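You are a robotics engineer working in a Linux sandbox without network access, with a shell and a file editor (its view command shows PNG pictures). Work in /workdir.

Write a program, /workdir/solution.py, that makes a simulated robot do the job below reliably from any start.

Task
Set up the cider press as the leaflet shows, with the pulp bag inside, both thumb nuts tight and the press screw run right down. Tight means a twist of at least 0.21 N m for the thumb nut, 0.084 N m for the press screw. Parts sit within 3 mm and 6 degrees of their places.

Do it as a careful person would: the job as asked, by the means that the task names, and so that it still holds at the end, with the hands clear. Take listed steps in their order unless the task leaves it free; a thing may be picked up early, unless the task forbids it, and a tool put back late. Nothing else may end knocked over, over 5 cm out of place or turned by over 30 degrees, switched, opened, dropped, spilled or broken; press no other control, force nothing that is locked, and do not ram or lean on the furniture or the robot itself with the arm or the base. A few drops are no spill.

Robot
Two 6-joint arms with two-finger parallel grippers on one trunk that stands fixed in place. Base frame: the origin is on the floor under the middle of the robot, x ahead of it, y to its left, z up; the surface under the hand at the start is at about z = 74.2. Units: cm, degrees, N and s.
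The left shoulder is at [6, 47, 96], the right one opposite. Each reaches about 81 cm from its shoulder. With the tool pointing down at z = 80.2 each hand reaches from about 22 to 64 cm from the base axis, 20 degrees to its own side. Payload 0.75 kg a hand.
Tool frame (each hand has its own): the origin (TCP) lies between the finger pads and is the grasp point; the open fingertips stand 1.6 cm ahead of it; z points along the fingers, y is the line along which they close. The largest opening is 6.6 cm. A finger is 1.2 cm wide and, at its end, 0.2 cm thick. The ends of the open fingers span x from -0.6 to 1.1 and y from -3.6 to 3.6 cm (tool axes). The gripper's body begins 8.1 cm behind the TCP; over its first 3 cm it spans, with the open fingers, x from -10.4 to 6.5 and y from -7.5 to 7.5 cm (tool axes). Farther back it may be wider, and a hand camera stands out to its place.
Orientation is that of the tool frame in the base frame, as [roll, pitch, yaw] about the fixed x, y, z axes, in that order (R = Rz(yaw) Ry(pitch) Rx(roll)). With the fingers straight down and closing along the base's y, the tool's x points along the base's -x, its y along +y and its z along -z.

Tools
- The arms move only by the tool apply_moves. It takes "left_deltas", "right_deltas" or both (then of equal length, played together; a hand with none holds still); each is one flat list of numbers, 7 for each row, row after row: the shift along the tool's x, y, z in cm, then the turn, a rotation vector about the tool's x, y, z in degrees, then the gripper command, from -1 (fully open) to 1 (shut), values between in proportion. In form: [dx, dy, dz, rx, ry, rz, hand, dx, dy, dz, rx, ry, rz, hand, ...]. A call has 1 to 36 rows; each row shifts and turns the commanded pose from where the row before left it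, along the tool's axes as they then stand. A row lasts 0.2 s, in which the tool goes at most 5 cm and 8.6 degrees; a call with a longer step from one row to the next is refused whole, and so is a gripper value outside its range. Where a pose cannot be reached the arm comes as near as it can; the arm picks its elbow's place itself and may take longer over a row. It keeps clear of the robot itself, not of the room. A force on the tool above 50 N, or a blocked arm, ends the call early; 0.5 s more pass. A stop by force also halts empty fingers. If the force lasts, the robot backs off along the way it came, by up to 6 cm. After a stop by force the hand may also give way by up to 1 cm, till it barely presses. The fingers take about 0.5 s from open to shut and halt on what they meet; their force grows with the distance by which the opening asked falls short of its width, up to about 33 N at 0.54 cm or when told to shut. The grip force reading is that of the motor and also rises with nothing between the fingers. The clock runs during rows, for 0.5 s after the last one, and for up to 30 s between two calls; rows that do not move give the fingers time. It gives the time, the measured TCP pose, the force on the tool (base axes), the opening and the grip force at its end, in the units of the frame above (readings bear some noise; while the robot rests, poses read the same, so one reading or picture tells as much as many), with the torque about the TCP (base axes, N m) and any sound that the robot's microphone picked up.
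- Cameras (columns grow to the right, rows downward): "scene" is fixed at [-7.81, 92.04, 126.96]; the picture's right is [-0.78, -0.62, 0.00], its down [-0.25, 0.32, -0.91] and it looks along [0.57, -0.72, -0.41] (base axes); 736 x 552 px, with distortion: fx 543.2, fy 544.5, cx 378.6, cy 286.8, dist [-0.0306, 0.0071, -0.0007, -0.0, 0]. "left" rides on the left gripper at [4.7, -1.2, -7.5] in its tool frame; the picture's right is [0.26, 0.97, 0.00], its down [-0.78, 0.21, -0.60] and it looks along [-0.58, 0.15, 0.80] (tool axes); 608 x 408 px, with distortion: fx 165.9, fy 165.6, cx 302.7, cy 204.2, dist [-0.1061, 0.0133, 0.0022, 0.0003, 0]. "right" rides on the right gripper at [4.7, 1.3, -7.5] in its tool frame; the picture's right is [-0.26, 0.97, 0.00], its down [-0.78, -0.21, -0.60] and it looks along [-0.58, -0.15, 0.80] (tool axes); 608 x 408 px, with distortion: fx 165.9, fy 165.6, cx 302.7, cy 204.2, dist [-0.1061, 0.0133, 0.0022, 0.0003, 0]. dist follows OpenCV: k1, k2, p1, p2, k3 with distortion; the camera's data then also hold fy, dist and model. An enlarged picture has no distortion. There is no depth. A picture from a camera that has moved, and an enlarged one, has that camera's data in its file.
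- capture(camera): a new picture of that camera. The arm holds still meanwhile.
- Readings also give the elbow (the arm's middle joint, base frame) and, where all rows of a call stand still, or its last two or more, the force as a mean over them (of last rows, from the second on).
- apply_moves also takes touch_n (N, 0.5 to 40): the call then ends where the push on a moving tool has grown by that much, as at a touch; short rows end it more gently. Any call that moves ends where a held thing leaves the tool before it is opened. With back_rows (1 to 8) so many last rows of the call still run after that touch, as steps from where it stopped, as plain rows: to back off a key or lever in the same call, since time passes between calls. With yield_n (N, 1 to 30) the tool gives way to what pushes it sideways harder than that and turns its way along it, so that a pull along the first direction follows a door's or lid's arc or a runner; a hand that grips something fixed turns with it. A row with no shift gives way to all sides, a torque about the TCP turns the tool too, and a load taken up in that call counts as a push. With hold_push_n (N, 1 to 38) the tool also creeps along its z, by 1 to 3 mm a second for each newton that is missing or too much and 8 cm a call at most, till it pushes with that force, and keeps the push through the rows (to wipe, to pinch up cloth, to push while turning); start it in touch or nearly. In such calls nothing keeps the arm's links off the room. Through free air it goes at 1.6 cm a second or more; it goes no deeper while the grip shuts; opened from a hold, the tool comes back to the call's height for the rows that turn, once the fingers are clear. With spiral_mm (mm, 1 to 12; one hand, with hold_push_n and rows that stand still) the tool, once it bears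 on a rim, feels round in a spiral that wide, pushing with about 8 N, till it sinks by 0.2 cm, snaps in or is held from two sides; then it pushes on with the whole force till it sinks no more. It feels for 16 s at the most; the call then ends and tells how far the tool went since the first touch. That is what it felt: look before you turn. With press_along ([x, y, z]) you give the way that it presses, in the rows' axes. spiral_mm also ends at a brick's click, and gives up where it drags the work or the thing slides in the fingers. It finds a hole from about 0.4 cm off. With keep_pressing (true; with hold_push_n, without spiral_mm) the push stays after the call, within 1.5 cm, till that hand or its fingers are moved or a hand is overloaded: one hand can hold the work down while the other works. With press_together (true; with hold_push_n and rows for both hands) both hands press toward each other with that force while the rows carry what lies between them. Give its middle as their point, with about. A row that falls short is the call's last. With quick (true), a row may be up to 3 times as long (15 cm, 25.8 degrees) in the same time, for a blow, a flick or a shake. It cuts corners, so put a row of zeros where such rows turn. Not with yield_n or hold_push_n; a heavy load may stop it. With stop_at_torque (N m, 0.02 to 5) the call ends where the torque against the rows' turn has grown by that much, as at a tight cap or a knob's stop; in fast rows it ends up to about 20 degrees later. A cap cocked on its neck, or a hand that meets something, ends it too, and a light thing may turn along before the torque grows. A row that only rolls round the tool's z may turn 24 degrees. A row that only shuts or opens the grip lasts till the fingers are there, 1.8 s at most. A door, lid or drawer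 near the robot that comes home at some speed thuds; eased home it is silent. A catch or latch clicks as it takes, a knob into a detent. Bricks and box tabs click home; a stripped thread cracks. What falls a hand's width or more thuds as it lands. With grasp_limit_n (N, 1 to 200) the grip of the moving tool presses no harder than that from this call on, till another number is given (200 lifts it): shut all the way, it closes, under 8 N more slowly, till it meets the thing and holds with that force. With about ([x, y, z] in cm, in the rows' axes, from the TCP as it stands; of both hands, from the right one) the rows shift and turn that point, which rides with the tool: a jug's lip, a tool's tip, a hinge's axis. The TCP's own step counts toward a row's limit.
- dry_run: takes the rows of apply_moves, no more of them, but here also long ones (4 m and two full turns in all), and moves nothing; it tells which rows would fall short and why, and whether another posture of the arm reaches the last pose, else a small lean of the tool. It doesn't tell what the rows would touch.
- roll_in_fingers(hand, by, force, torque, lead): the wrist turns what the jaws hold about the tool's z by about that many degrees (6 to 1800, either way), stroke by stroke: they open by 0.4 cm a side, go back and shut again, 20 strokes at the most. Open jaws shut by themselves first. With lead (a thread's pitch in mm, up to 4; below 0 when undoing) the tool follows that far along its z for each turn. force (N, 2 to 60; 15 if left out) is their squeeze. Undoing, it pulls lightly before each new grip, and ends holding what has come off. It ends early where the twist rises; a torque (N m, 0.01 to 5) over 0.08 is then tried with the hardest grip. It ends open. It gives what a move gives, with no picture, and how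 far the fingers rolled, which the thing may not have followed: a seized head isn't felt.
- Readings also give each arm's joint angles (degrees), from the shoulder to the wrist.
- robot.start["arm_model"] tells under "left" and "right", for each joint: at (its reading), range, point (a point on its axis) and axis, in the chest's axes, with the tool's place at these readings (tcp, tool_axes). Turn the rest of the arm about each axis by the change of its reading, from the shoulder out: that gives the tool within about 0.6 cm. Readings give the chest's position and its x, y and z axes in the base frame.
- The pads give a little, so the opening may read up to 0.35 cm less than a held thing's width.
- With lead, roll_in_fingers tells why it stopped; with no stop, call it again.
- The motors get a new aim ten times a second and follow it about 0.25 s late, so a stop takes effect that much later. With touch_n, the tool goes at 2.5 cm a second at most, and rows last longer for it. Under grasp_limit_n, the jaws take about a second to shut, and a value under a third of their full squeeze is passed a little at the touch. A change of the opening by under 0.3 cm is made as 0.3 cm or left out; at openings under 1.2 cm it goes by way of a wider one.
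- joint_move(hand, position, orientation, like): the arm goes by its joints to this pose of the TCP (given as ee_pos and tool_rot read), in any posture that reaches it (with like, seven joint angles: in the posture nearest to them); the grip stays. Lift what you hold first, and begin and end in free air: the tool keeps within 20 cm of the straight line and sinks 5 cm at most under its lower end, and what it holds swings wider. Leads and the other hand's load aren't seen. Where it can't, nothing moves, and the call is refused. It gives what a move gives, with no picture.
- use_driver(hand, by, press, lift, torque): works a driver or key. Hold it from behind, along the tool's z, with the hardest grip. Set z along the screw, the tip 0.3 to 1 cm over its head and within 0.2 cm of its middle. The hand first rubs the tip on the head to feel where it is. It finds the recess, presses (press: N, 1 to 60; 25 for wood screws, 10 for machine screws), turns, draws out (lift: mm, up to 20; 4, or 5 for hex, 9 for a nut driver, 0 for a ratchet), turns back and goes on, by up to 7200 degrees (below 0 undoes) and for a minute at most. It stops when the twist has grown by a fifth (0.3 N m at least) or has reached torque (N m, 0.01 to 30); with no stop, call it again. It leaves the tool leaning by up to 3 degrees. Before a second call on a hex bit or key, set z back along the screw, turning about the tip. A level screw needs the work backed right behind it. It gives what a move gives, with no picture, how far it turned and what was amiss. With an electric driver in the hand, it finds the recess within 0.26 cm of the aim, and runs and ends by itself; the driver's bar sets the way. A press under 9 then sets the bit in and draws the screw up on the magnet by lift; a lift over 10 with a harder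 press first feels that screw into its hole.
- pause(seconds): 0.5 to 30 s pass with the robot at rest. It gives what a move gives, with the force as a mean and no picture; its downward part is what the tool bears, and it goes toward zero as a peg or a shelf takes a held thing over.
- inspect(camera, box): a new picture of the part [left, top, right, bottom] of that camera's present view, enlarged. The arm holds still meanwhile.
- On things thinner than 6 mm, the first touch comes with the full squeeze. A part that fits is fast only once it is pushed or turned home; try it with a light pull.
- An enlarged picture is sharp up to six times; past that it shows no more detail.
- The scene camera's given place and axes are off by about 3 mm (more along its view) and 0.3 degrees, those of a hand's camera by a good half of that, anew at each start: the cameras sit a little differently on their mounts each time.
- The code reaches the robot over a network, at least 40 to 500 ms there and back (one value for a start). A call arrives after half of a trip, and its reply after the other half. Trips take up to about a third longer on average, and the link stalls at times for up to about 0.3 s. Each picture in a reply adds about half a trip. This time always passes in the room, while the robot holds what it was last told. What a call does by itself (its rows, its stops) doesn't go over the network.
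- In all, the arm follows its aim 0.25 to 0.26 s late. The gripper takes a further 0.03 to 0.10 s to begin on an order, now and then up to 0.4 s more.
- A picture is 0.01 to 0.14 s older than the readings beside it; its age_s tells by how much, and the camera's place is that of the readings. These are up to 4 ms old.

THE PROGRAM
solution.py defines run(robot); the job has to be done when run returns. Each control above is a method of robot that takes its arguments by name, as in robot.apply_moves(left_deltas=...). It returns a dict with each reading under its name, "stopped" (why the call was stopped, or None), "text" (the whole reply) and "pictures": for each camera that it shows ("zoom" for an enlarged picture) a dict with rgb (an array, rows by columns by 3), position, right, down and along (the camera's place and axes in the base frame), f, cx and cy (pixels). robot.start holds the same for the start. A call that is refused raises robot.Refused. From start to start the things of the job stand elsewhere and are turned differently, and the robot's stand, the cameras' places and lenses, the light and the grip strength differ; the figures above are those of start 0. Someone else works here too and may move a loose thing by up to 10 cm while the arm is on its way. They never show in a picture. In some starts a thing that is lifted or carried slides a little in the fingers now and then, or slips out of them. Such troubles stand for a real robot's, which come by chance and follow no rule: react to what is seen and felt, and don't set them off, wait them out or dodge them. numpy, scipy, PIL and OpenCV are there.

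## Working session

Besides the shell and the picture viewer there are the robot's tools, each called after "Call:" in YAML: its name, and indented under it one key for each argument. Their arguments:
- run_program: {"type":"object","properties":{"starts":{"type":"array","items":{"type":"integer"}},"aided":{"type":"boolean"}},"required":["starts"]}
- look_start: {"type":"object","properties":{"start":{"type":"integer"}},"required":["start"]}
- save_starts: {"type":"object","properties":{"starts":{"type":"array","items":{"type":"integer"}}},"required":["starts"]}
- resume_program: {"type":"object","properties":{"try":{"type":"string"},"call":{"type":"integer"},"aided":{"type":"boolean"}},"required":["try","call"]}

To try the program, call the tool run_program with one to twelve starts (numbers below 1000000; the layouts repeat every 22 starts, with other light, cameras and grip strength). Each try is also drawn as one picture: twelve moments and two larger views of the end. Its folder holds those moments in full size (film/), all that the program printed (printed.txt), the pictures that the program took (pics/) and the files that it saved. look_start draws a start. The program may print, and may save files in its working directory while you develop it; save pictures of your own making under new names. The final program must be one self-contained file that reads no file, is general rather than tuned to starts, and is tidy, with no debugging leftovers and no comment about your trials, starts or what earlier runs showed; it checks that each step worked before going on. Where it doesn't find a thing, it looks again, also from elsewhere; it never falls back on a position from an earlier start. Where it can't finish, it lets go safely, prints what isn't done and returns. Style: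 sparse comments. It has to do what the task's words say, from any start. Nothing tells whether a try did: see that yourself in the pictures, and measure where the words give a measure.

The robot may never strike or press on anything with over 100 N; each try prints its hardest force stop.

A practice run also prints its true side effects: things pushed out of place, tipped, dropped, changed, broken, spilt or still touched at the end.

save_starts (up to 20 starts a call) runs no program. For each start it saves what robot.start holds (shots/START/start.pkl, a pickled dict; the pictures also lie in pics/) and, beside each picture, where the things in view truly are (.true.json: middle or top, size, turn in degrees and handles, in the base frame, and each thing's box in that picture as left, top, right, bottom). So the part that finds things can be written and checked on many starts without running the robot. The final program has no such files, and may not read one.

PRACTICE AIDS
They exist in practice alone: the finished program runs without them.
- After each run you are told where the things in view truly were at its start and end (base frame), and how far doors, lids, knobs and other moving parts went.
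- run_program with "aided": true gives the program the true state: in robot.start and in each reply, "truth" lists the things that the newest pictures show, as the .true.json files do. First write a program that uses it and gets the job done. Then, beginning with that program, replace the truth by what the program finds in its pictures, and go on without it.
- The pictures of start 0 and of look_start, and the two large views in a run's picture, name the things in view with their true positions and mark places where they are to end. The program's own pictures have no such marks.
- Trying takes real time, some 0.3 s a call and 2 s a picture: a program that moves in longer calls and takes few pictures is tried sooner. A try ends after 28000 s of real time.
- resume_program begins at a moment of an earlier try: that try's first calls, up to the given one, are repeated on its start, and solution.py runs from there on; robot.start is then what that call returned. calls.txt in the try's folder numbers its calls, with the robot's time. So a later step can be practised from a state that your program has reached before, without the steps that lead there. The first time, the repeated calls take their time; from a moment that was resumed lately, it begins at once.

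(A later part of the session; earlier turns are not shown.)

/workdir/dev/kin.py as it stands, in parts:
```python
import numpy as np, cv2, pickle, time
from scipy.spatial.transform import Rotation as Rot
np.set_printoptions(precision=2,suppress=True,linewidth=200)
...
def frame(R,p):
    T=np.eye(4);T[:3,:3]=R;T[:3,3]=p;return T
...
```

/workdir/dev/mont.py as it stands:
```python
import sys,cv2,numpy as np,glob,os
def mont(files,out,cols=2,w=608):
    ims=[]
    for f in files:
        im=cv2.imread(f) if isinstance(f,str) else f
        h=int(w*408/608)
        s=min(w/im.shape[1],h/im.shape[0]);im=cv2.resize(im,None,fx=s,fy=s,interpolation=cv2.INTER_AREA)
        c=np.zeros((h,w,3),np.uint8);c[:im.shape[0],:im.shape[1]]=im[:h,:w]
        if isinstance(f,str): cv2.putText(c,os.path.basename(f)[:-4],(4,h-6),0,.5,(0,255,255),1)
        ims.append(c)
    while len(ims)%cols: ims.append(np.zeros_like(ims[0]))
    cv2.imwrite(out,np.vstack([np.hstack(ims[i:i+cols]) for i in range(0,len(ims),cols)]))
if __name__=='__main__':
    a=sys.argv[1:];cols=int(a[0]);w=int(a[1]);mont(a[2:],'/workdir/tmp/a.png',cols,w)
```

View /workdir/tmp/a.png

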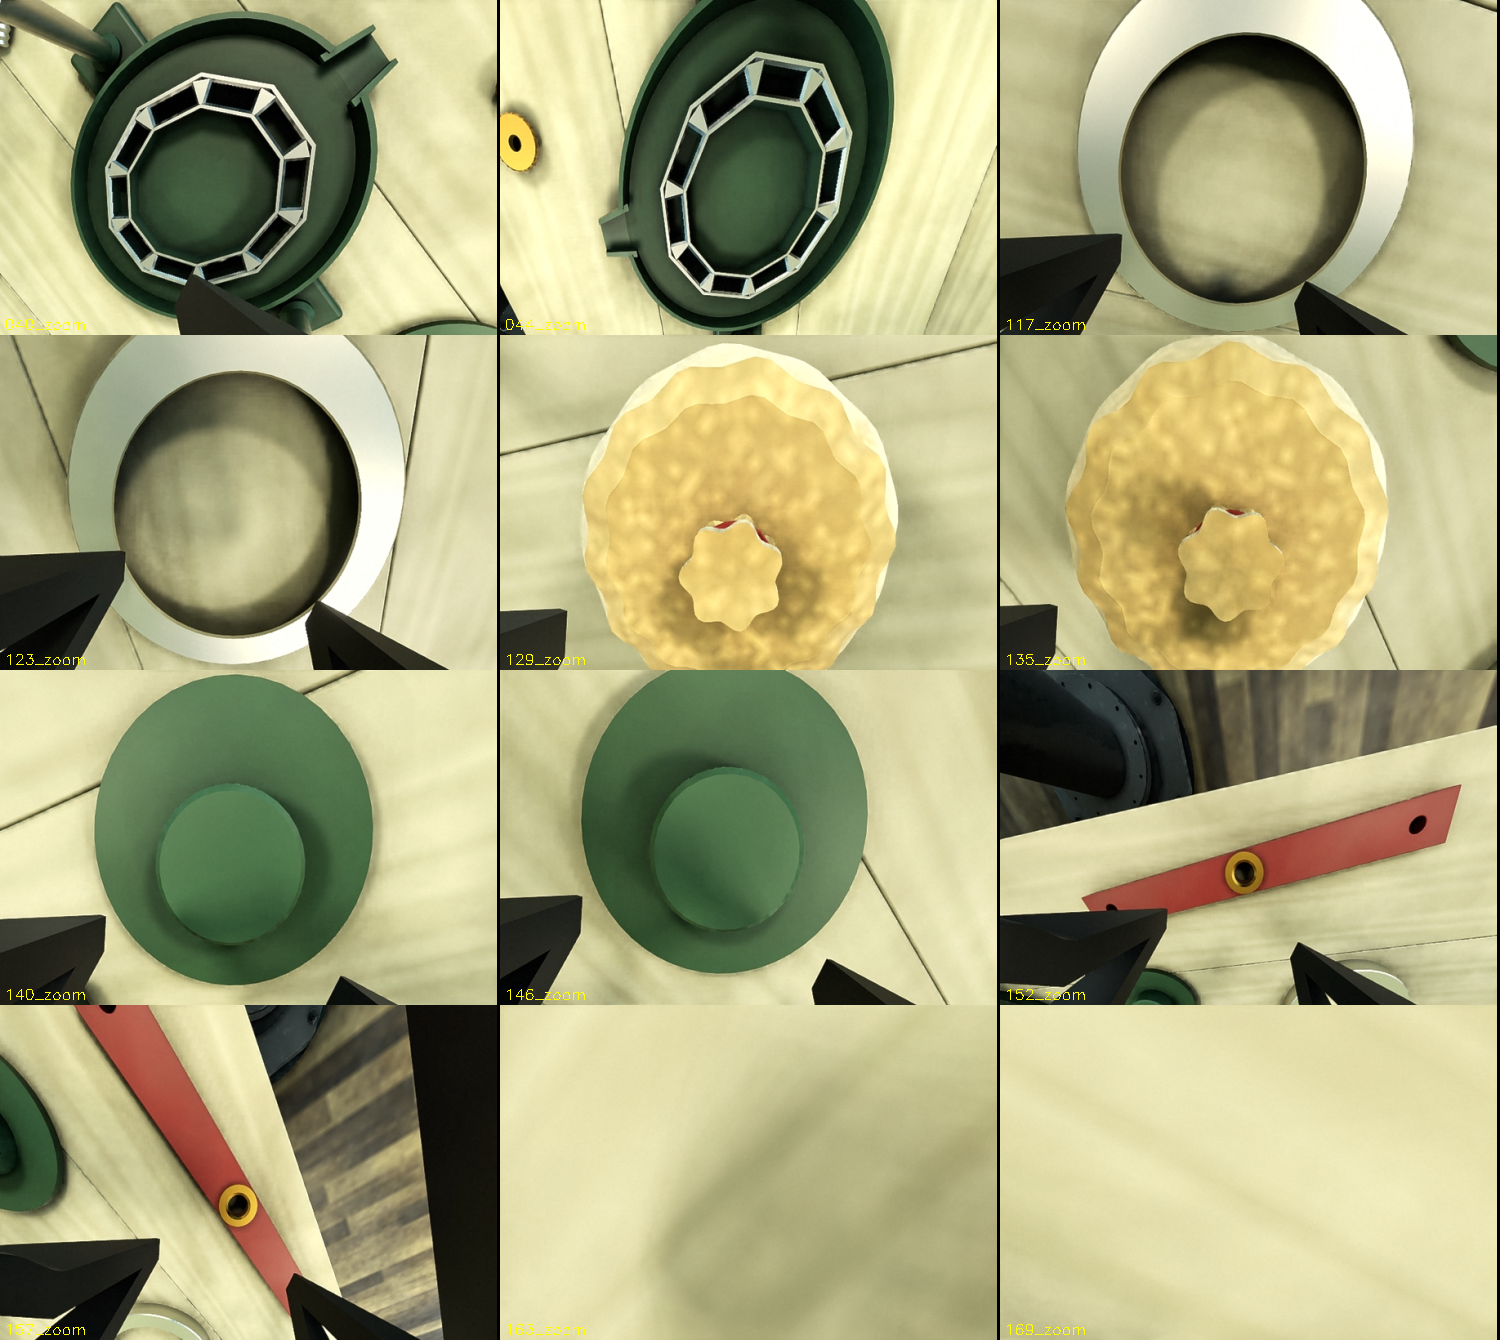

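```bash
cd /workdir; cat > dev/vis0.py <<'EOF'
from kin import *
import json
class Cam:
    def __init__(s,p):
        s.img=p['rgb'];s.f=p['f'];s.fy=p.get('fy',p['f']);s.c=np.array([p['cx'],p['cy']]);s.d=p.get('dist',[0]*5)
        R=np.c_[p['right'],p['down'],p['along']];u,_,vt=np.linalg.svd(R);s.T=frame(u@vt,p['position'])
    def proj(s,P,T=None):
        T=s.T if T is None else T
        Q=(np.asarray(P,float)-T[:3,3])@T[:3,:3];x=Q[...,0]/Q[...,2];y=Q[...,1]/Q[...,2];r2=x*x+y*y
        k1,k2,p1,p2,k3=s.d;k=1+r2*(k1+r2*(k2+r2*k3))
        return np.stack([s.f*(x*k+2*p1*x*y+p2*(r2+2*x*x))+s.c[0],s.fy*(y*k+p1*(r2+2*y*y)+2*p2*x*y)+s.c[1]],-1)
    def ray(s,uv):
        uv=np.asarray(uv,float).reshape(-1,1,2);K=np.array([[s.f,0,s.c[0]],[0,s.fy,s.c[1]],[0,0,1]])
        n=cv2.undistortPointsIter(uv,K,np.array(s.d,float),None,None,(3,40,1e-8)).reshape(-1,2)
        return np.c_[n,np.ones(len(n))]@s.T[:3,:3].T
    def onz(s,uv,z):
        d=s.ray(uv);return s.T[:3,3]+d*((z-s.T[2,3])/d[:,2])[:,None]
def load(path):
    p=json.load(open(path+'.json'));p['rgb']=cv2.imread(path+'.png')[:,:,::-1].copy();return Cam(p)
def app(T,P): return np.asarray(P,float)@T[:3,:3].T+T[:3,3]
def circ(r,z,c=(0,0),n=72,a0=0,a1=360):
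    a=np.radians(np.linspace(a0,a1,n+1));return np.c_[c[0]+r*np.cos(a),c[1]+r*np.sin(a),np.full(n+1,z)]
def draw(cam,lines,T,out,k=2,col=(255,0,255),crop=None):
    im=cv2.resize(cam.img[:,:,::-1],None,fx=k,fy=k,interpolation=cv2.INTER_CUBIC)
    im=(255*(im/255.)**.7).astype(np.uint8)
    for l in lines:
        l=np.asarray(l,float)
        if len(l)<20:l=np.vstack([np.linspace(a,b,6) for a,b in zip(l[:-1],l[1:])])
        uv=(cam.proj(app(T,l))+.5)*k-.5
        cv2.polylines(im,[np.round(uv*16).astype(np.int32)],False,col,1,cv2.LINE_AA,4)
    if crop:im=im[crop[1]*k:crop[3]*k,crop[0]*k:crop[2]*k]
    if out:cv2.imwrite(out,im)
    return im
EOF
python3 dev/mont.py 2 736 runs/005_start5/pics/{274,278,279}_zoom.png runs/005_start4/pics/{274,163,169}_zoom.png
```

```text
[ WARN:0@0.078] global loadsave.cpp:275 findDecoder imread_('runs/005_start4/pics/163_zoom.png'): can't open/read file: check file path/integrity
Traceback (most recent call last):
  File "/workdir/dev/mont.py", line 14, in <module>
    a=sys.argv[1:];cols=int(a[0]);w=int(a[1]);mont(a[2:],'/workdir/tmp/a.png',cols,w)
                                              ~~~~^^^^^^^^^^^^^^^^^^^^^^^^^^^^^^^^^^^
  File "/workdir/dev/mont.py", line 7, in mont
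    s=min(w/im.shape[1],h/im.shape[0]);im=cv2.resize(im,None,fx=s,fy=s,interpolation=cv2.INTER_AREA)
            ^^^^^^^^
AttributeError: 'NoneType' object has no attribute 'shape'
```

View /workdir/tmp/a.png

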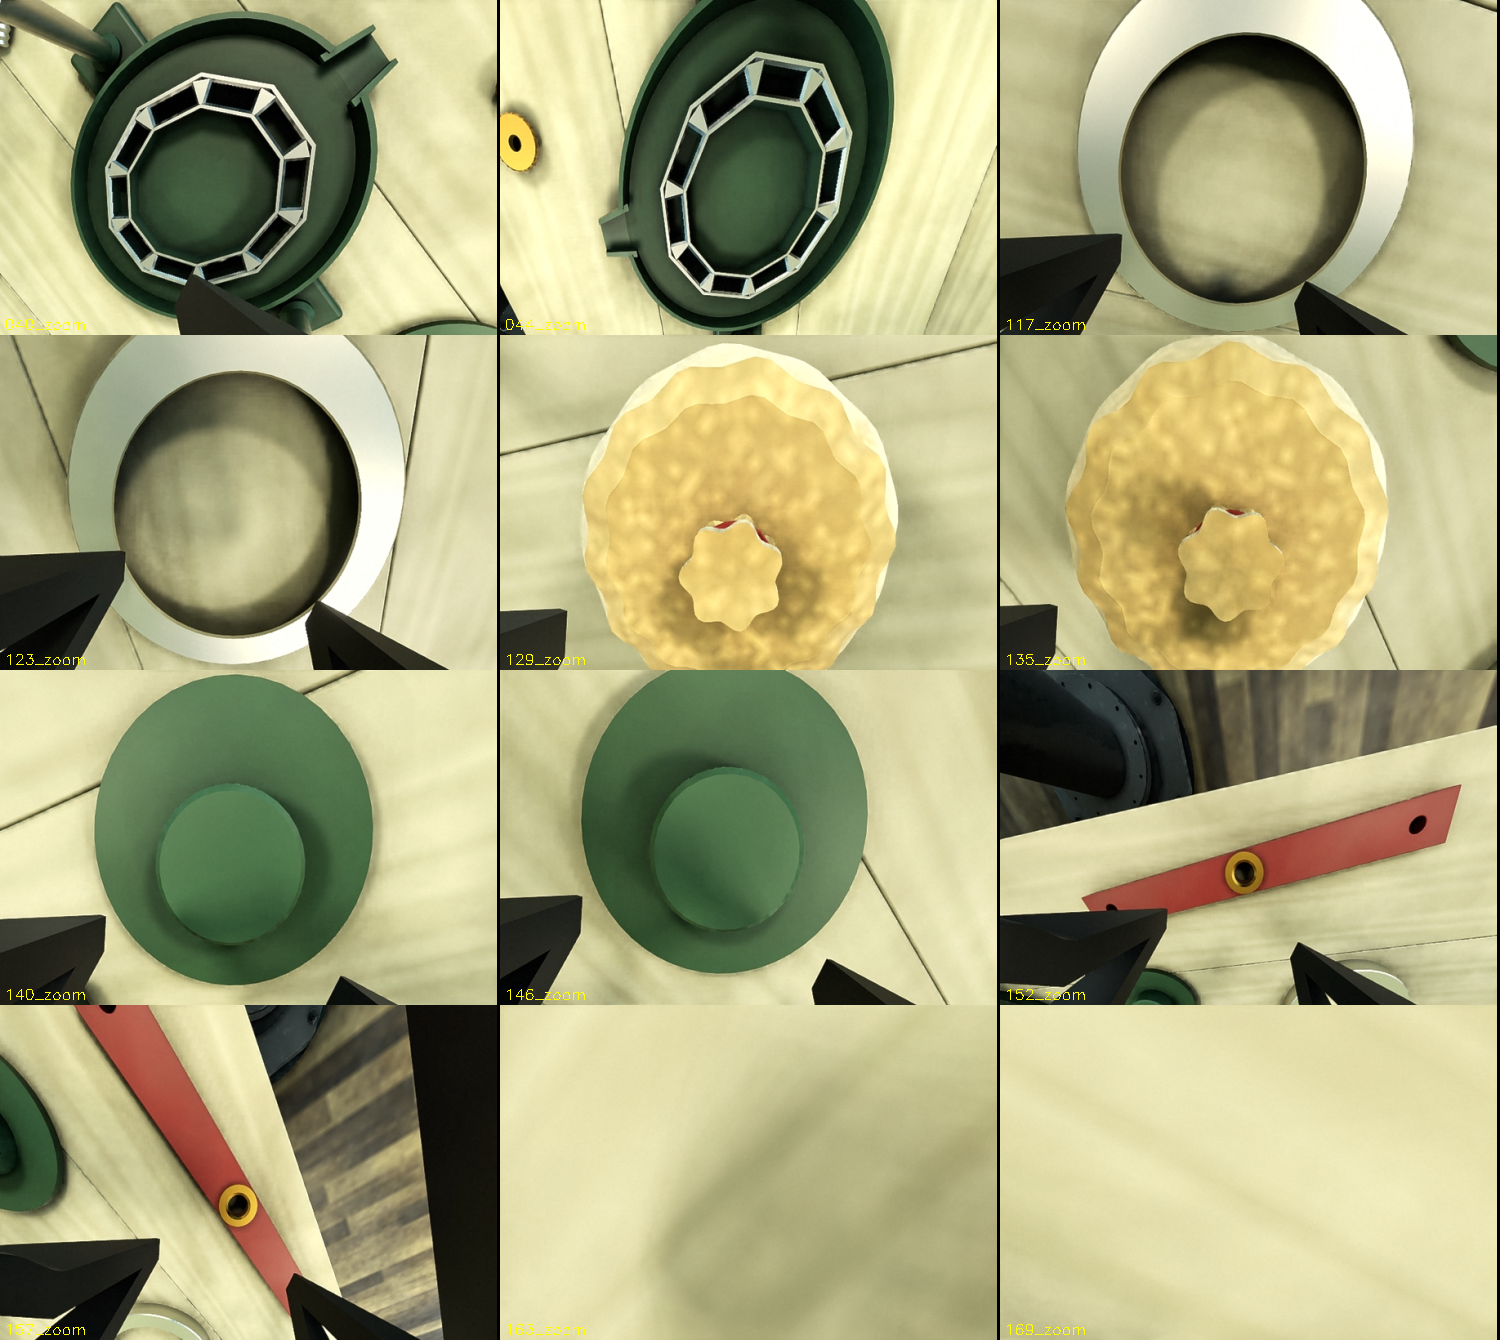

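```bash
cd /workdir; cat > tmp/m1.py <<'EOF'
import sys; sys.path.insert(0,'/workdir/dev')
from vis0 import *
from scipy.optimize import least_squares
c=load('runs/002_start0/pics/007_zoom');s=25.4/26
ring=[(240,366),(281,393),(352,402),(426,394),(472,371),(473,343),(433,317),(367,307),(299,314),(249,336)]
def res(x):
    T=frame(rv([0,0,np.radians(x[3])])*s,x[:3]);rp,zs,ro,zr,k=x[4:9]
    a=np.radians(36*np.arange(10)+k)
    P=np.r_[[[-rp,0,18.72],[-rp,0,zs],[rp,0,18.72],[rp,0,zs]],np.c_[ro*np.cos(a),ro*np.sin(a),np.full(10,zr)]]
    return np.r_[(c.proj(app(T,P))-np.r_[[(207,158),(209,213),(486,54),(485,105)],ring]).ravel(),(x[:3]-[61.8,6.2,74.25])*3]
o=least_squares(res,[61.8,6.2,74.25,-91,11,16,6,5,160]);print(o.x,np.abs(o.fun).max())
x=o.x;T=frame(rv([0,0,np.radians(x[3])])*s,x[:3]);Ti=np.linalg.inv(T)
for n,uv,z in[('ear bot',(164,500),0),('ear bot',(225,527),0),('ear bot',(292,492),0)]: print(n,app(Ti,c.onz(uv,x[2]+z*s)))
for z in(1.2,1.4,1.6):print('ear top',z,app(Ti,c.onz([(165,477),(224,501)],x[2]+z*s)).ravel())
for z in(2.8,3.2,3.6,4):print('rim',z,np.linalg.norm(app(Ti,c.onz([(186,368),(350,442),(530,355),(300,304),(250,428),(450,428)],x[2]+z*s))[:,:2],axis=1),app(Ti,c.onz([(512,437),(532,420),(476,427),(500,402)],x[2]+z*s))[:,:2].ravel())
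im=cv2.resize(c.img[285:540,150:550,::-1],None,fx=3.5,fy=3.5,interpolation=cv2.INTER_CUBIC)
cv2.imwrite('tmp/a.png',(255*(im/255.)**.6).astype(np.uint8))
EOF
python3 tmp/m1.py
```

```text
[ 60.81   5.58  73.84 -90.82  11.22  15.88   6.41   4.73 143.64] 2.9712254152951303
ear bot [[-12.45   2.69   0.  ]]
ear bot [[-12.65  -1.71   0.  ]]
ear bot [[-7.63 -1.81  0.  ]]
ear top 1.2 [-12.22   2.78   1.2  -12.29  -1.35   1.2 ]
ear top 1.4 [-12.5    2.51   1.4  -12.57  -1.61   1.4 ]
ear top 1.6 [-12.79   2.23   1.6  -12.85  -1.88   1.6 ]
rim 2.8 [ 9.74  6.93 10.39 12.03  7.69  7.09] [  0.09 -10.13   2.4   -9.75  -0.13  -7.98   3.15  -7.14]
rim 3.2 [ 9.49  7.75  9.99 11.1   8.25  7.71] [ -0.59 -10.61   1.7  -10.23  -0.8   -8.48   2.45  -7.64]
rim 3.6 [ 9.32  8.57  9.67 10.17  8.86  8.37] [ -1.27 -11.08   1.01 -10.7   -1.48  -8.97   1.75  -8.14]
rim 4 [9.24 9.39 9.42 9.26 9.5  9.05] [ -1.95 -11.56   0.31 -11.18  -2.16  -9.46   1.04  -8.64]
```

View /workdir/tmp/a.png

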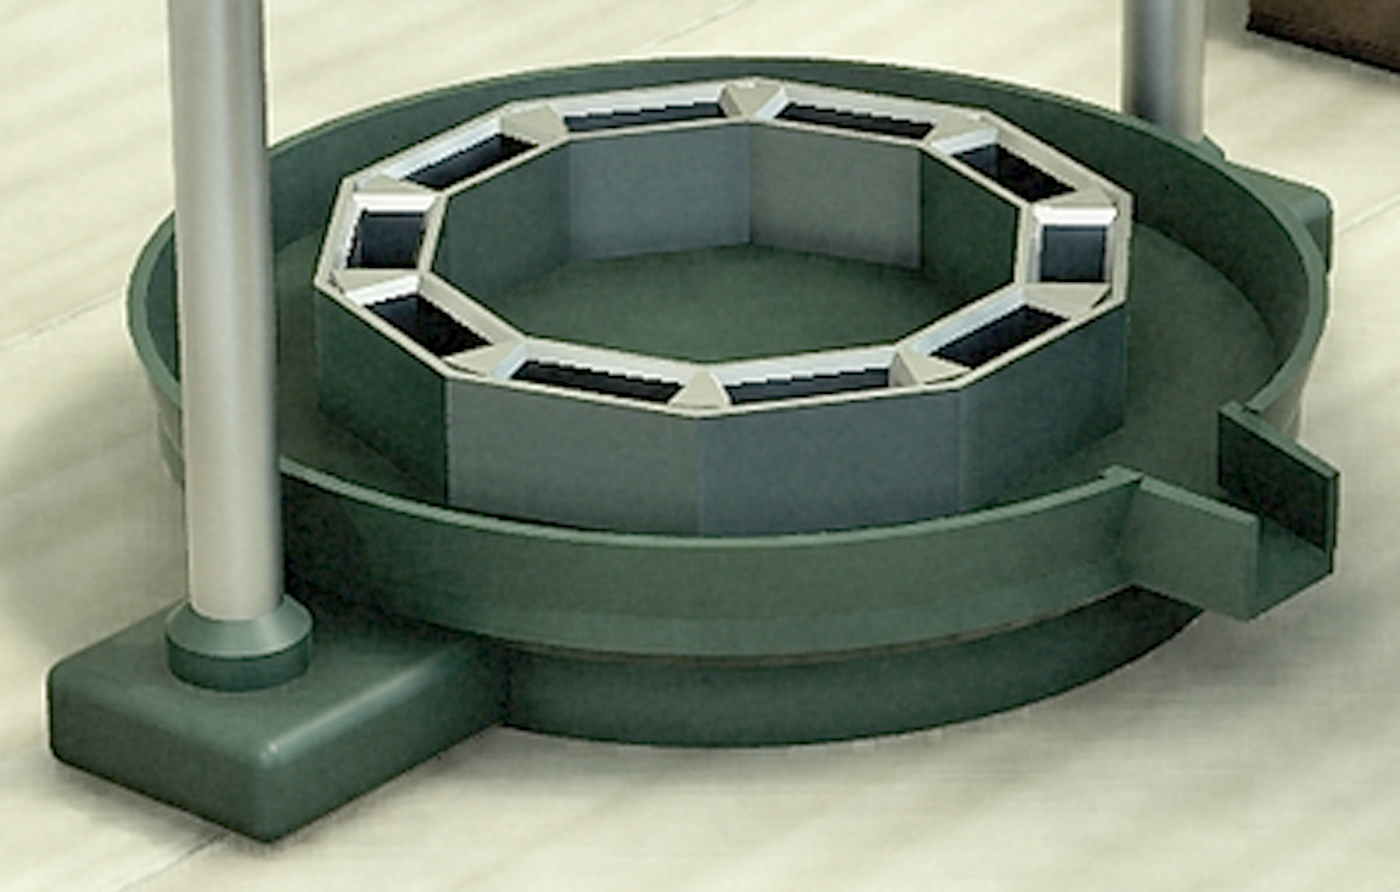

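```bash
cd /workdir; mkdir -p src; cat > src/a_geom.py <<'EOF'
import cv2
import numpy as np
from scipy.spatial.transform import Rotation

UP = np.array([0.0, 0.0, 1.0])
RAD = np.pi / 180


class Trouble(Exception):
    pass


# ---------------------------------------------------------------- geometry (cm, degrees)

def norm(v):
    return float(np.linalg.norm(v))


def unit(v):
    v = np.asarray(v, float)
    return v / max(norm(v), 1e-12)


def flat(v):
    return np.array([v[0], v[1], 0.0])


def turn(v):
    return cv2.Rodrigues(np.asarray(v, float) * RAD)[0]


def turn_of(R):
    return Rotation.from_matrix(R).as_rotvec() / RAD


def rz(a):
    return turn([0, 0, a])


def heading(v):
    return float(np.arctan2(v[1], v[0]) / RAD)


def bearing(a):
    return np.array([np.cos(a * RAD), np.sin(a * RAD), 0.0])


def wrap(a, period=360):
    return (a + period / 2) % period - period / 2


def angle(a, b):
    return float(np.arccos(np.clip(unit(a) @ unit(b), -1, 1)) / RAD)


def frame(R=None, p=(0, 0, 0)):
    T = np.eye(4)
    if R is not None:
        T[:3, :3] = R
    T[:3, 3] = p
    return T


def shift(x=0.0, y=0.0, z=0.0):
    return frame(None, (x, y, z))


def moved(T, d):
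    return frame(T[:3, :3], T[:3, 3] + d)


def inv(T):
    return frame(T[:3, :3].T, -T[:3, :3].T @ T[:3, 3])


def at(T, P):
    return np.asarray(P, float) @ T[:3, :3].T + T[:3, 3]


def nudge(T, d):
    return frame(turn(d[3:]) @ T[:3, :3], T[:3, 3] + d[:3])


def gap(A, B):
    return np.r_[B[:3, 3] - A[:3, 3], turn_of(B[:3, :3] @ A[:3, :3].T)]


def axes(z, x):
    z = unit(z)
    x = unit(np.asarray(x, float) - z * (z @ x))
    return np.c_[x, np.cross(z, x), z]


def upright(R):
    u, _, vt = np.linalg.svd(R)
    return u @ vt
EOF
cat > src/b_solid.py <<'EOF'


# ---------------------------------------------------------------- solids

NOTHING, DARK, HOLE, SHINY, STEEL, WOOD, RED, BRASS, CLOTH, RACK, FINGER, UNKNOWN = range(12)
# Brightness rank of each material; the sign of an edge is trusted where ranks differ by 2 or more.
RANK = np.array([3, 1, -1, 3, np.nan, 2, 2, np.nan, 2.5, 1, 0.5, np.nan])


class Solid:
    """A convex solid with convex holes, given in its own frame T within a part."""

    def __init__(self, material, T=None, holes=(), traced=True, creases=False):
        self.material, self.holes, self.traced, self.creases = material, holes, traced, creases
        self.T = np.eye(4) if T is None else T
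        self.back = inv(self.T)

    def cast(self, eye, D):
        t0, t1 = self.span(at(self.back, eye), D @ self.T[:3, :3])
        t0 = np.maximum(t0, 0)
        material = np.full(len(D), self.material)
        hit = np.flatnonzero(t0 < t1)
        for hole in self.holes if len(hit) else ():
            s0, s1 = hole.span(at(hole.back, eye), D[hit] @ hole.T[:3, :3])
            inside = (s0 <= t0[hit]) & (s1 > t0[hit])
            t0[hit[inside]] = s1[inside]
            material[hit[inside]] = hole.material
        return np.where(t0 < t1, t0, np.inf), material


def plane_span(N, b, eye, D):
    rate = D @ N.T
    rate[np.abs(rate) < 1e-9] = 1e-9
    t = (b - N @ eye) / rate
    return np.where(rate < 0, t, -np.inf).max(1), np.where(rate > 0, t, np.inf).min(1)


class Hull(Solid):
    def __init__(self, points, material, **kw):
        super().__init__(material, **kw)
        self.points = np.asarray(points, float)
        planes = np.unique(ConvexHull(self.points).equations.round(6), axis=0)
        self.N, self.b = planes[:, :3], -planes[:, 3]
        self.lines = []

    def span(self, eye, D):
        return plane_span(self.N, self.b, eye, D)

    def outline(self, eye):
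        return self.lines


class Prism(Hull):
    def __init__(self, corners, z0, z1, material, **kw):
        low, high = (np.c_[corners, np.full(len(corners), z)] for z in (z0, z1))
        super().__init__(np.r_[low, high], material, **kw)
        self.lines = [np.array(pair) for A, B in ((high, np.roll(high, 1, 0)), (low, np.roll(low, 1, 0)), (low, high))
                      for pair in zip(A, B)]


def block(x, y, z0, z1, material, **kw):
    x0, x1 = x if isinstance(x, tuple) else (-x, x)
    y0, y1 = y if isinstance(y, tuple) else (-y, y)
    return Prism([(x0, y0), (x1, y0), (x1, y1), (x0, y1)], z0, z1, material, **kw)


def circle(r, n, z=0.0):
    a = np.arange(n) * 2 * np.pi / n
    return np.c_[r * np.cos(a), r * np.sin(a), np.full(n, z)]


class Rod(Solid):
    def __init__(self, r, z0, z1, material, **kw):
        super().__init__(material, **kw)
        self.r, self.z0, self.z1 = r, z0, z1
        self.points = np.r_[circle(r, 12, z0), circle(r, 12, z1)]

    def span(self, eye, D):
        t0, t1 = plane_span(np.array([UP, -UP]), np.array([self.z1, -self.z0]), eye, D)
        a, b = (D[:, :2] ** 2).sum(1) + 1e-12, D[:, :2] @ eye[:2]
        root = b * b - a * (eye[:2] @ eye[:2] - self.r ** 2)
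        half = np.sqrt(np.maximum(root, 0))
        return np.maximum(t0, (-b - half) / a), np.where(root > 0, np.minimum(t1, (-b + half) / a), -np.inf)

    def outline(self, eye):
        lines = [np.r_[c, c[:1]] for c in (circle(self.r, 96, self.z0), circle(self.r, 96, self.z1))]
        d = norm(eye[:2])
        if d > self.r:
            for side in (-1, 1):
                p = self.r * bearing(heading(eye) + side * np.arccos(self.r / d) / RAD)
                lines.append(np.array([p + self.z0 * UP, p + self.z1 * UP]))
        return lines


def first_hit(placed, eye, D):
    """Distance, material and owner of what each ray meets first among (solids, pose, scale)."""
    near, material, owner = np.full(len(D), np.inf), np.full(len(D), NOTHING), np.full(len(D), -1)
    for k, (solids, T, scale) in enumerate(placed):
        e, d = at(inv(T), eye) / scale, D @ T[:3, :3] / scale
        for solid in solids:
            t, m = solid.cast(e, d)
            closer = t < near
            near[closer], material[closer], owner[closer] = t[closer], m[closer], k
    return near, material, owner
EOF
sed -i 's/^from scipy.spatial.transform import Rotation/from scipy.spatial import ConvexHull\nfrom scipy.spatial.transform import Rotation/' src/a_geom.py
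cat > src/c_view.py <<'EOF'


# ---------------------------------------------------------------- pictures

class View:
    """One picture; T is the camera's pose (right, down, along)."""

    def __init__(self, picture):
        self.rgb = picture["rgb"]
        self.f = np.array([picture["f"], picture.get("fy", picture["f"])], float)
        self.c = np.array([picture["cx"], picture["cy"]], float)
        self.dist = np.array(picture.get("dist", [0] * 5), float)
        self.T = frame(upright(np.c_[picture["right"], picture["down"], picture["along"]]), picture["position"])
        self.size = np.array(self.rgb.shape[1::-1])
        self.smooth = cv2.GaussianBlur(self.rgb.astype(np.float32), (0, 0), 0.7)
        self.gx = cv2.Sobel(self.smooth, -1, 1, 0, scale=0.125)
        self.gy = cv2.Sobel(self.smooth, -1, 0, 1, scale=0.125)
        self.maps = {}

    def project(self, P):
        Q = (np.asarray(P, float) - self.T[:3, 3]) @ self.T[:3, :3]
        z = np.maximum(Q[..., 2], 0.05)
        x, y = Q[..., 0] / z, Q[..., 1] / z
        r2 = np.minimum(x * x + y * y, 30)
        k1, k2, p1, p2, _ = self.dist
        k = 1 + r2 * (k1 + r2 * k2)
        return np.stack([x * k + 2 * p1 * x * y + p2 * (r2 + 2 * x * x),
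                         y * k + p1 * (r2 + 2 * y * y) + 2 * p2 * x * y], -1) * self.f + self.c

    def slopes(self, P):
        uv = self.project(P)
        return uv, np.stack([(self.project(P + 1e-4 * e) - uv) * 1e4 for e in np.eye(3)], -1)

    def rays(self, uv):
        K = np.array([[self.f[0], 0, self.c[0]], [0, self.f[1], self.c[1]], [0, 0, 1]])
        xy = cv2.undistortPointsIter(np.asarray(uv, float).reshape(-1, 1, 2), K, self.dist, None, None, (3, 30, 1e-6))
        D = np.c_[xy[:, 0], np.ones(len(xy))] @ self.T[:3, :3].T
        return D / np.linalg.norm(D, axis=1)[:, None]

    def on_level(self, uv, z):
        D = self.rays(uv)
        return self.T[:3, 3] + D * ((z - self.T[2, 3]) / np.minimum(D[:, 2], -1e-3))[:, None]

    def inside(self, uv, margin=3):
        return np.all((uv > margin) & (uv < self.size - 1 - margin), -1)

    @staticmethod
    def sample(image, uv):
        grid = np.asarray(uv, np.float32)
        out = cv2.remap(image, grid.reshape(len(grid), -1, 2), None, cv2.INTER_LINEAR, borderMode=cv2.BORDER_CONSTANT)
        return out.reshape(grid.shape[:-1] + image.shape[2:])

    @staticmethod
    def response(gx, gy, nx, ny, sign):
        across, along = gx * nx + gy * ny, gy * nx - gx * ny
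        size = np.sqrt((across ** 2).mean(-1)) - 0.8 * np.sqrt((along ** 2).mean(-1))
        return np.where(sign * across.sum(-1) >= 0, np.maximum(size, 0), 0)

    def edge_map(self, direction, sign, slack):
        """How well an edge with its normal in one of 16 directions is matched near each pixel."""
        if sign < 0:
            direction, sign = direction + 8, 1
        key = (direction % (16 if sign else 8), sign, slack)
        if key not in self.maps:
            n = bearing(22.5 * key[0]).astype(np.float32)
            r = self.response(self.gx, self.gy, n[0], n[1], sign)
            r = cv2.dilate(r / (r + 5), cv2.getStructuringElement(cv2.MORPH_ELLIPSE, (2 * slack + 1,) * 2))
            self.maps[key] = cv2.GaussianBlur(r, (0, 0), 0.4 + 0.5 * slack)
        return self.maps[key]


class Trace:
    """Points on the visible edges of placed[index], as the view should show them."""

    def __init__(self, view, placed, index, spacing=4.0):
        solids, T, scale = placed[index]
        eye = view.T[:3, 3]
        local_eye = at(inv(T), eye) / scale
        points, tangents, line_ids, creases = [], [], [], []
        for solid in [s for top in solids for s in (top, *top.holes) if s.traced]:
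            for line in solid.outline(at(solid.back, local_eye)):
                line = at(solid.T, line)
                run = np.r_[0, np.cumsum(np.linalg.norm(np.diff(line, axis=0), axis=1))]
                depth = max(np.linalg.norm(line - local_eye, axis=1).mean(), 4)
                n = int(np.clip(run[-1] * view.f[0] / depth / spacing, 1, 40 if len(line) == 2 else 120))
                s = (np.arange(n) + 0.5) / n * run[-1]
                points.append(np.stack([np.interp(s, run, line[:, k]) for k in range(3)], 1))
                tangents.append(np.diff(line, axis=0)[np.searchsorted(run, s) - 1])
                line_ids.append(len(points) * 8 + (np.zeros(n, int) if len(line) == 2 else np.arange(n) * 4 // n))
                creases.append(np.full(n, solid.creases))
        p, t, line_id, crease = (np.concatenate(a) for a in (points, tangents, line_ids, creases))
        P = at(T, p * scale)
        uv, J = view.slopes(P)
        t = t @ T[:3, :3].T
        along = np.einsum("nij,nj->ni", J, t / np.linalg.norm(t, axis=1)[:, None])
        length = np.linalg.norm(along, axis=1) + 1e-9
        normal = np.c_[along[:, 1], -along[:, 0]] / length[:, None]
        far = np.linalg.norm(P - eye, axis=1)
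        keep = view.inside(uv) & ((P - eye) @ view.T[:3, 2] > 0.42 * far) & (length > 0.15 * view.f[0] / far)
        p, P, uv, normal, far, line_id, crease = (a[keep] for a in (p, P, uv, normal, far, line_id, crease))
        sign = np.zeros(len(p))
        keep = np.zeros(len(p), bool)
        sides = np.zeros((2, len(p)), int)
        if len(p):
            D = np.r_[(P - eye) / far[:, None], view.rays(np.r_[uv + 1.2 * normal, uv - 1.2 * normal])]
            near, material, _ = (a.reshape(3, -1) for a in first_hit(placed, eye, D))
            sides = material[1:]
            with np.errstate(invalid="ignore"):
                step = RANK[sides[0]] - RANK[sides[1]]
                sign = np.where(np.abs(step) >= 2, np.sign(step), 0)
                jump = np.abs(near[1] - near[2]) > 1.5
            keep = (near[0] > far - 0.12) & (sides != UNKNOWN).all(0)
            keep &= (sides[0] != sides[1]) | crease | (jump & (sides[0] == WOOD))
        self.view = view
        self.p, self.uv, self.normal, self.far, self.sign, self.line = (
            a[keep] for a in (p, uv, normal, far, sign, line_id))
        self.sides = sides[:, keep]

    def __len__(self):
        return len(self.p)

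    def best_shift(self, reach, slack=1):
        """The shift in pixels that lays these points best on the picture's edges, and its score."""
        score = np.zeros((2 * reach + 1,) * 2, np.float32)
        w, h = self.view.size
        picks = range(0, len(self), max(1, len(self) // 250))
        for i in picks:
            m = self.view.edge_map(int(round(heading(self.normal[i]) / 22.5)), int(self.sign[i]), slack)
            u, v = np.round(self.uv[i]).astype(int) - reach
            u0, v0, u1, v1 = max(u, 0), max(v, 0), min(u + 2 * reach + 1, w), min(v + 2 * reach + 1, h)
            score[v0 - v:v1 - v, u0 - u:u1 - u] += m[v0:v1, u0:u1]
        _, best, _, where = cv2.minMaxLoc(score)
        return np.array(where, float) - reach, best / max(len(picks), 1)

    def search(self, reach):
        """The four strongest edges across each point: their offsets and strengths."""
        offsets = np.arange(-reach, reach + 0.25, 0.5)
        grid = self.uv[:, None] + offsets[:, None] * self.normal[:, None]
        side = np.c_[-self.normal[:, 1], self.normal[:, 0]][:, None]
        gx, gy = (sum(self.view.sample(g, grid + k * side) for k in (-1.3, 0, 1.3)) / 3
                  for g in (self.view.gx, self.view.gy))
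        r = self.view.response(gx, gy, self.normal[:, 0, None, None], self.normal[:, 1, None, None], self.sign[:, None])
        a, b, c = r[:, :-2], r[:, 1:-1], r[:, 2:]
        peak = np.where((b >= a) & (b > c) & (b > 1.2), b, 0)
        place = offsets[1:-1] + 0.25 * (a - c) / np.minimum(a - 2 * b + c, -1e-6)
        order = np.argsort(-peak, 1)[:, :4]
        self.strength = np.take_along_axis(peak, order, 1)
        self.offset = np.where(self.strength > 0, np.take_along_axis(place, order, 1), 1e3)

    def misses(self, uv, sigma):
        """For points now seen at uv: the way to the likeliest edge, and how far to trust it."""
        d = self.offset - ((uv - self.uv) * self.normal).sum(1)[:, None]
        merit = self.strength / (self.strength + 6) * np.exp(-0.5 * np.minimum((d / sigma) ** 2, 60))
        k = merit.argmax(1)[:, None]
        return np.take_along_axis(d, k, 1)[:, 0], np.take_along_axis(merit, k, 1)[:, 0]
EOF
cat > dev/dbg.py <<'EOF'
import sys,json,pickle,glob,os,time
sys.path.insert(0,'/workdir/dev')
from mont import mont
import numpy as np, cv2
np.set_printoptions(precision=2,suppress=True,linewidth=200)
def source(upto='zz'):
    return ''.join(open(f).read() for f in sorted(glob.glob('/workdir/src/*.py')) if os.path.basename(f)[0]<=upto)
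def loadpic(path):
    p=json.load(open(path+'.json'));p['rgb']=cv2.imread(path+'.png')[:,:,::-1].copy();return p
def overlay(view,traces,k=2,gamma=.75,good=None):
    im=cv2.resize(view.rgb[:,:,::-1],None,fx=k,fy=k,interpolation=cv2.INTER_CUBIC)
    im=(255*(im/255.)**gamma).astype(np.uint8)
    for tr in traces:
        if not len(tr):continue
        tr.search(3);d,w=tr.misses(tr.uv,1.2)
        for uv,n,ww in zip(tr.uv,tr.normal,w):
            t=np.array([-n[1],n[0]]);a,b=((uv+s*t+.5)*k-.5 for s in(-.6,.6))
            cv2.line(im,tuple(np.round(a*16).astype(int)),tuple(np.round(b*16).astype(int)),(255,0,255) if ww>.25 else (255,200,0),1,cv2.LINE_AA,4)
    return im
EOF
python3 - <<'EOF'
import sys; sys.path.insert(0,'/workdir/dev')
from dbg import *
for n,ims in (('a',['runs/003_start0/pics/060_left.png','runs/003_start0/pics/066_left.png']),):
    out=[]
    for f in ims:
        im=cv2.resize(cv2.imread('/workdir/'+f),None,fx=2,fy=2,interpolation=cv2.INTER_CUBIC);im=(255*(im/255.)**.55).astype(np.uint8)
        for x in range(0,608,50):cv2.line(im,(2*x,0),(2*x,816),(255,0,0),1);cv2.putText(im,str(x),(2*x+2,260),0,.45,(0,0,255),1)
        for y in range(0,408,50):cv2.line(im,(0,2*y),(1216,2*y),(255,0,0),1);cv2.putText(im,str(y),(2,2*y-2),0,.45,(0,0,255),1)
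        out.append(im[240:])
    cv2.imwrite('/workdir/tmp/a.png',np.vstack(out))
EOF
```

```text
(no output)
```

View /workdir/tmp/a.png

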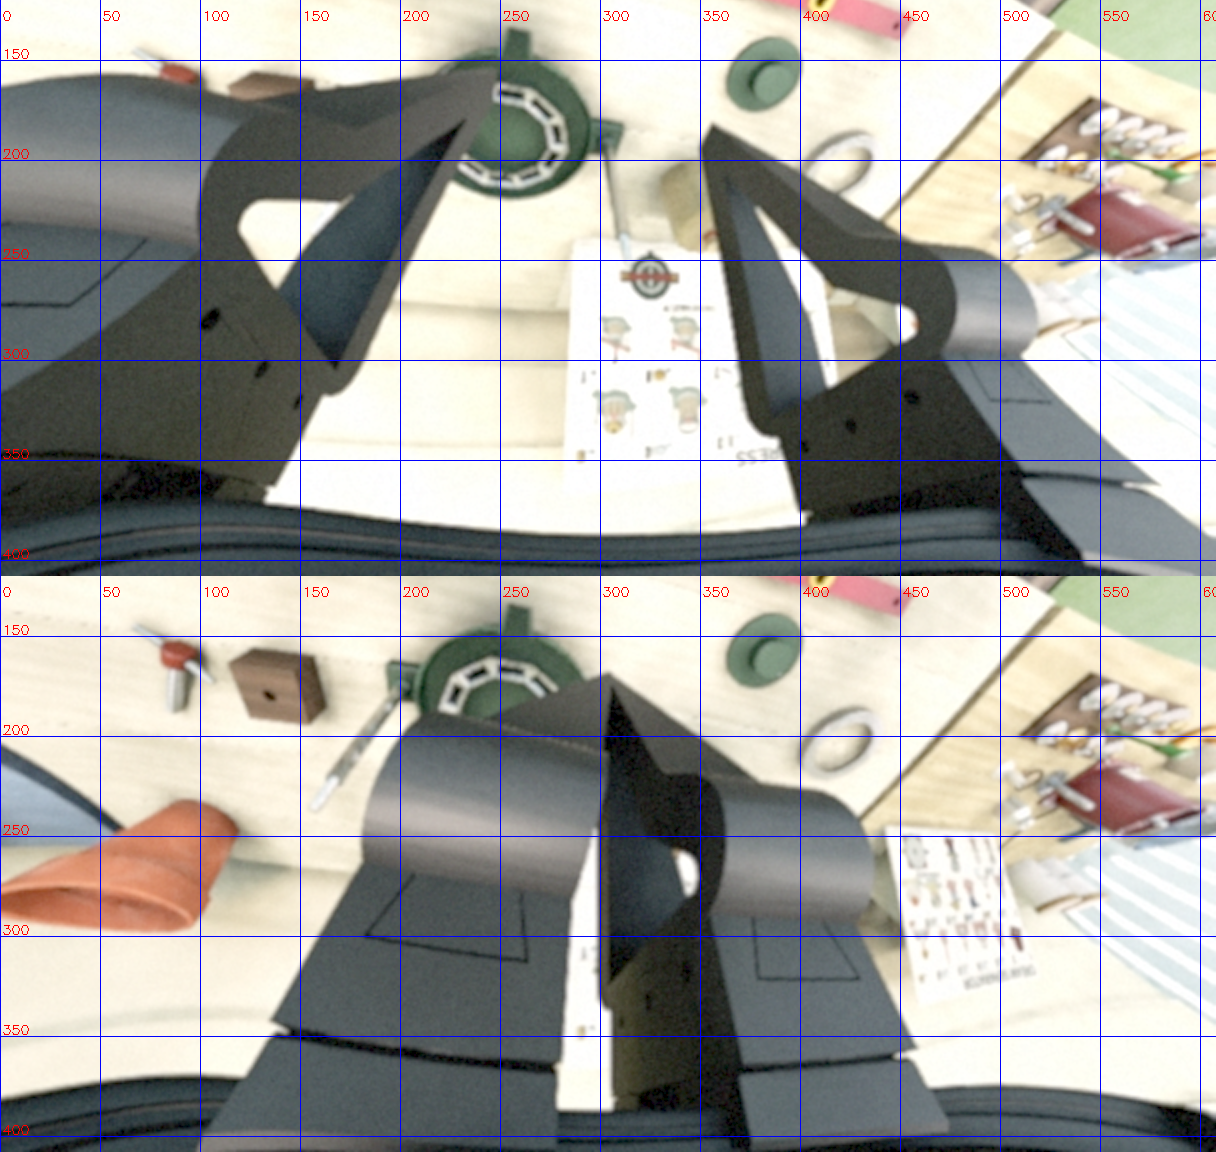

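```bash
cd /workdir; cat > tmp/m2.py <<'EOF'
import sys; sys.path.insert(0,'/workdir/dev')
from dbg import *
exec(source('c'))
for s in (0,3,5,8):
  d=pickle.load(open(f'shots/{s}/start.pkl','rb'))
  for h in('left','right'):
    v=View(d['pictures'][h]);T=frame(Rotation.from_euler('xyz',d[h+'_tool_rot'],degrees=True).as_matrix(),d[h+'_ee_pos'])
    M=inv(T)@v.T;print(s,h,M[:3,3],M[:3,:3].T.ravel().round(3).tolist(),v.f,v.c,v.dist)
d=pickle.load(open(f'shots/0/start.pkl','rb'));h='left'
v=View(d['pictures'][h]);T=frame(Rotation.from_euler('xyz',d[h+'_tool_rot'],degrees=True).as_matrix(),d[h+'_ee_pos']);v.T=inv(T)@v.T
for n,a,b,sg in[('tipA',(247,153),(303,168),-1),('tipB',(356,183),(305,168),1),('bulgeB in top',(455,243),(338,218),1),('bulgeB out top',(490,244),(400,224),1),('bulgeB in bot',(471,298),(352,290),1),('B out bot',(510,298),(432,291),1),('B -x corner',(378,337),(305,336),1),('B base in',(513,358),(368,367),1),('B base out',(578,362),(458,356),1),('A in bot',(100,245),(287,279),-1),('B base -x',(402,378),(307,385),1),('B out knee',(440,238),(380,222),1)]:
    D=v.rays([a,b]);e=v.T[:3,3];o=np.array([0,sg*3.3,0])
    t=np.linalg.lstsq(np.c_[D[0],-D[1]],o,rcond=None)[0];print(n,e+D[1]*t[1],e+D[0]*t[0]-o)
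EOF
python3 tmp/m2.py; python3 - <<'EOF'
import cv2,numpy as np
a=cv2.imread('/workdir/runs/003_start0/pics/067_zoom.png')[40:500,420:736]
b=cv2.imread('/workdir/shots/5/pics/000_scene.png')[0:200,360:560]
c=cv2.imread('/workdir/shots/10/pics/000_scene.png')[70:310,420:660]
o=np.hstack([cv2.resize(x,None,fx=560/x.shape[0],fy=560/x.shape[0],interpolation=cv2.INTER_CUBIC) for x in(a,b,c)])
cv2.imwrite('/workdir/tmp/a.png',(255*(o/255.)**.5).astype(np.uint8))
EOF
```

```text
0 left [ 4.7  -1.22 -7.52] [0.257, 0.966, 0.0, -0.776, 0.207, -0.595, -0.575, 0.153, 0.803] [165.9 165.6] [302.7 204.2] [-0.11  0.01  0.    0.    0.  ]
0 right [ 4.73  1.28 -7.56] [-0.255, 0.967, 0.0, -0.777, -0.205, -0.595, -0.576, -0.152, 0.804] [165.9 165.6] [302.7 204.2] [-0.11  0.01  0.    0.    0.  ]
3 left [ 4.67 -1.27 -7.54] [0.256, 0.967, 0.0, -0.775, 0.205, -0.597, -0.578, 0.152, 0.802] [165.9 165.6] [302.7 204.2] [-0.11  0.01  0.    0.    0.  ]
3 right [ 4.74  1.28 -7.6 ] [-0.257, 0.967, -0.001, -0.776, -0.206, -0.596, -0.577, -0.153, 0.803] [165.9 165.6] [302.7 204.2] [-0.11  0.01  0.    0.    0.  ]
5 left [ 4.69 -1.24 -7.53] [0.256, 0.967, -0.001, -0.776, 0.205, -0.596, -0.576, 0.153, 0.803] [165.9 165.6] [302.7 204.2] [-0.11  0.01  0.    0.    0.  ]
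5 right [ 4.72  1.26 -7.58] [-0.256, 0.967, -0.001, -0.776, -0.206, -0.596, -0.576, -0.152, 0.803] [165.9 165.6] [302.7 204.2] [-0.11  0.01  0.    0.    0.  ]
8 left [ 4.7  -1.27 -7.53] [0.255, 0.967, 0.002, -0.776, 0.206, -0.597, -0.577, 0.151, 0.802] [165.9 165.6] [302.7 204.2] [-0.11  0.01  0.    0.    0.  ]
8 right [ 4.72  1.3  -7.56] [-0.258, 0.966, 0.002, -0.775, -0.206, -0.597, -0.577, -0.156, 0.802] [165.9 165.6] [302.7 204.2] [-0.11  0.01  0.    0.    0.  ]
tipA [ 0.8  -0.16  1.51] [ 0.89 -0.16  1.55]
tipB [ 0.86 -0.06  1.43] [ 0.76 -0.07  1.38]
bulgeB in top [ 2.76  0.03 -5.02] [ 2.74  0.03 -5.03]
bulgeB out top [ 2.89  1.49 -4.94] [ 2.89  1.49 -4.94]
bulgeB in bot [ 2.02  0.43 -6.09] [ 2.01  0.43 -6.1 ]
B out bot [ 1.83  2.73 -5.87] [ 1.8   2.73 -5.93]
B -x corner [-2.74  0.85 -5.73] [-2.72  0.85 -5.68]
B base in [ 1.96  0.47 -7.23] [ 1.96  0.47 -7.22]
B base out [ 1.91  2.4  -7.17] [ 1.91  2.4  -7.16]
A in bot [ 1.95 -0.78 -6.  ] [ 1.92 -0.77 -6.04]
B base -x [-1.63  0.59 -7.27] [-1.62  0.59 -7.2 ]
B out knee [ 1.26  2.85 -2.79] [ 1.15  2.85 -2.87]
```

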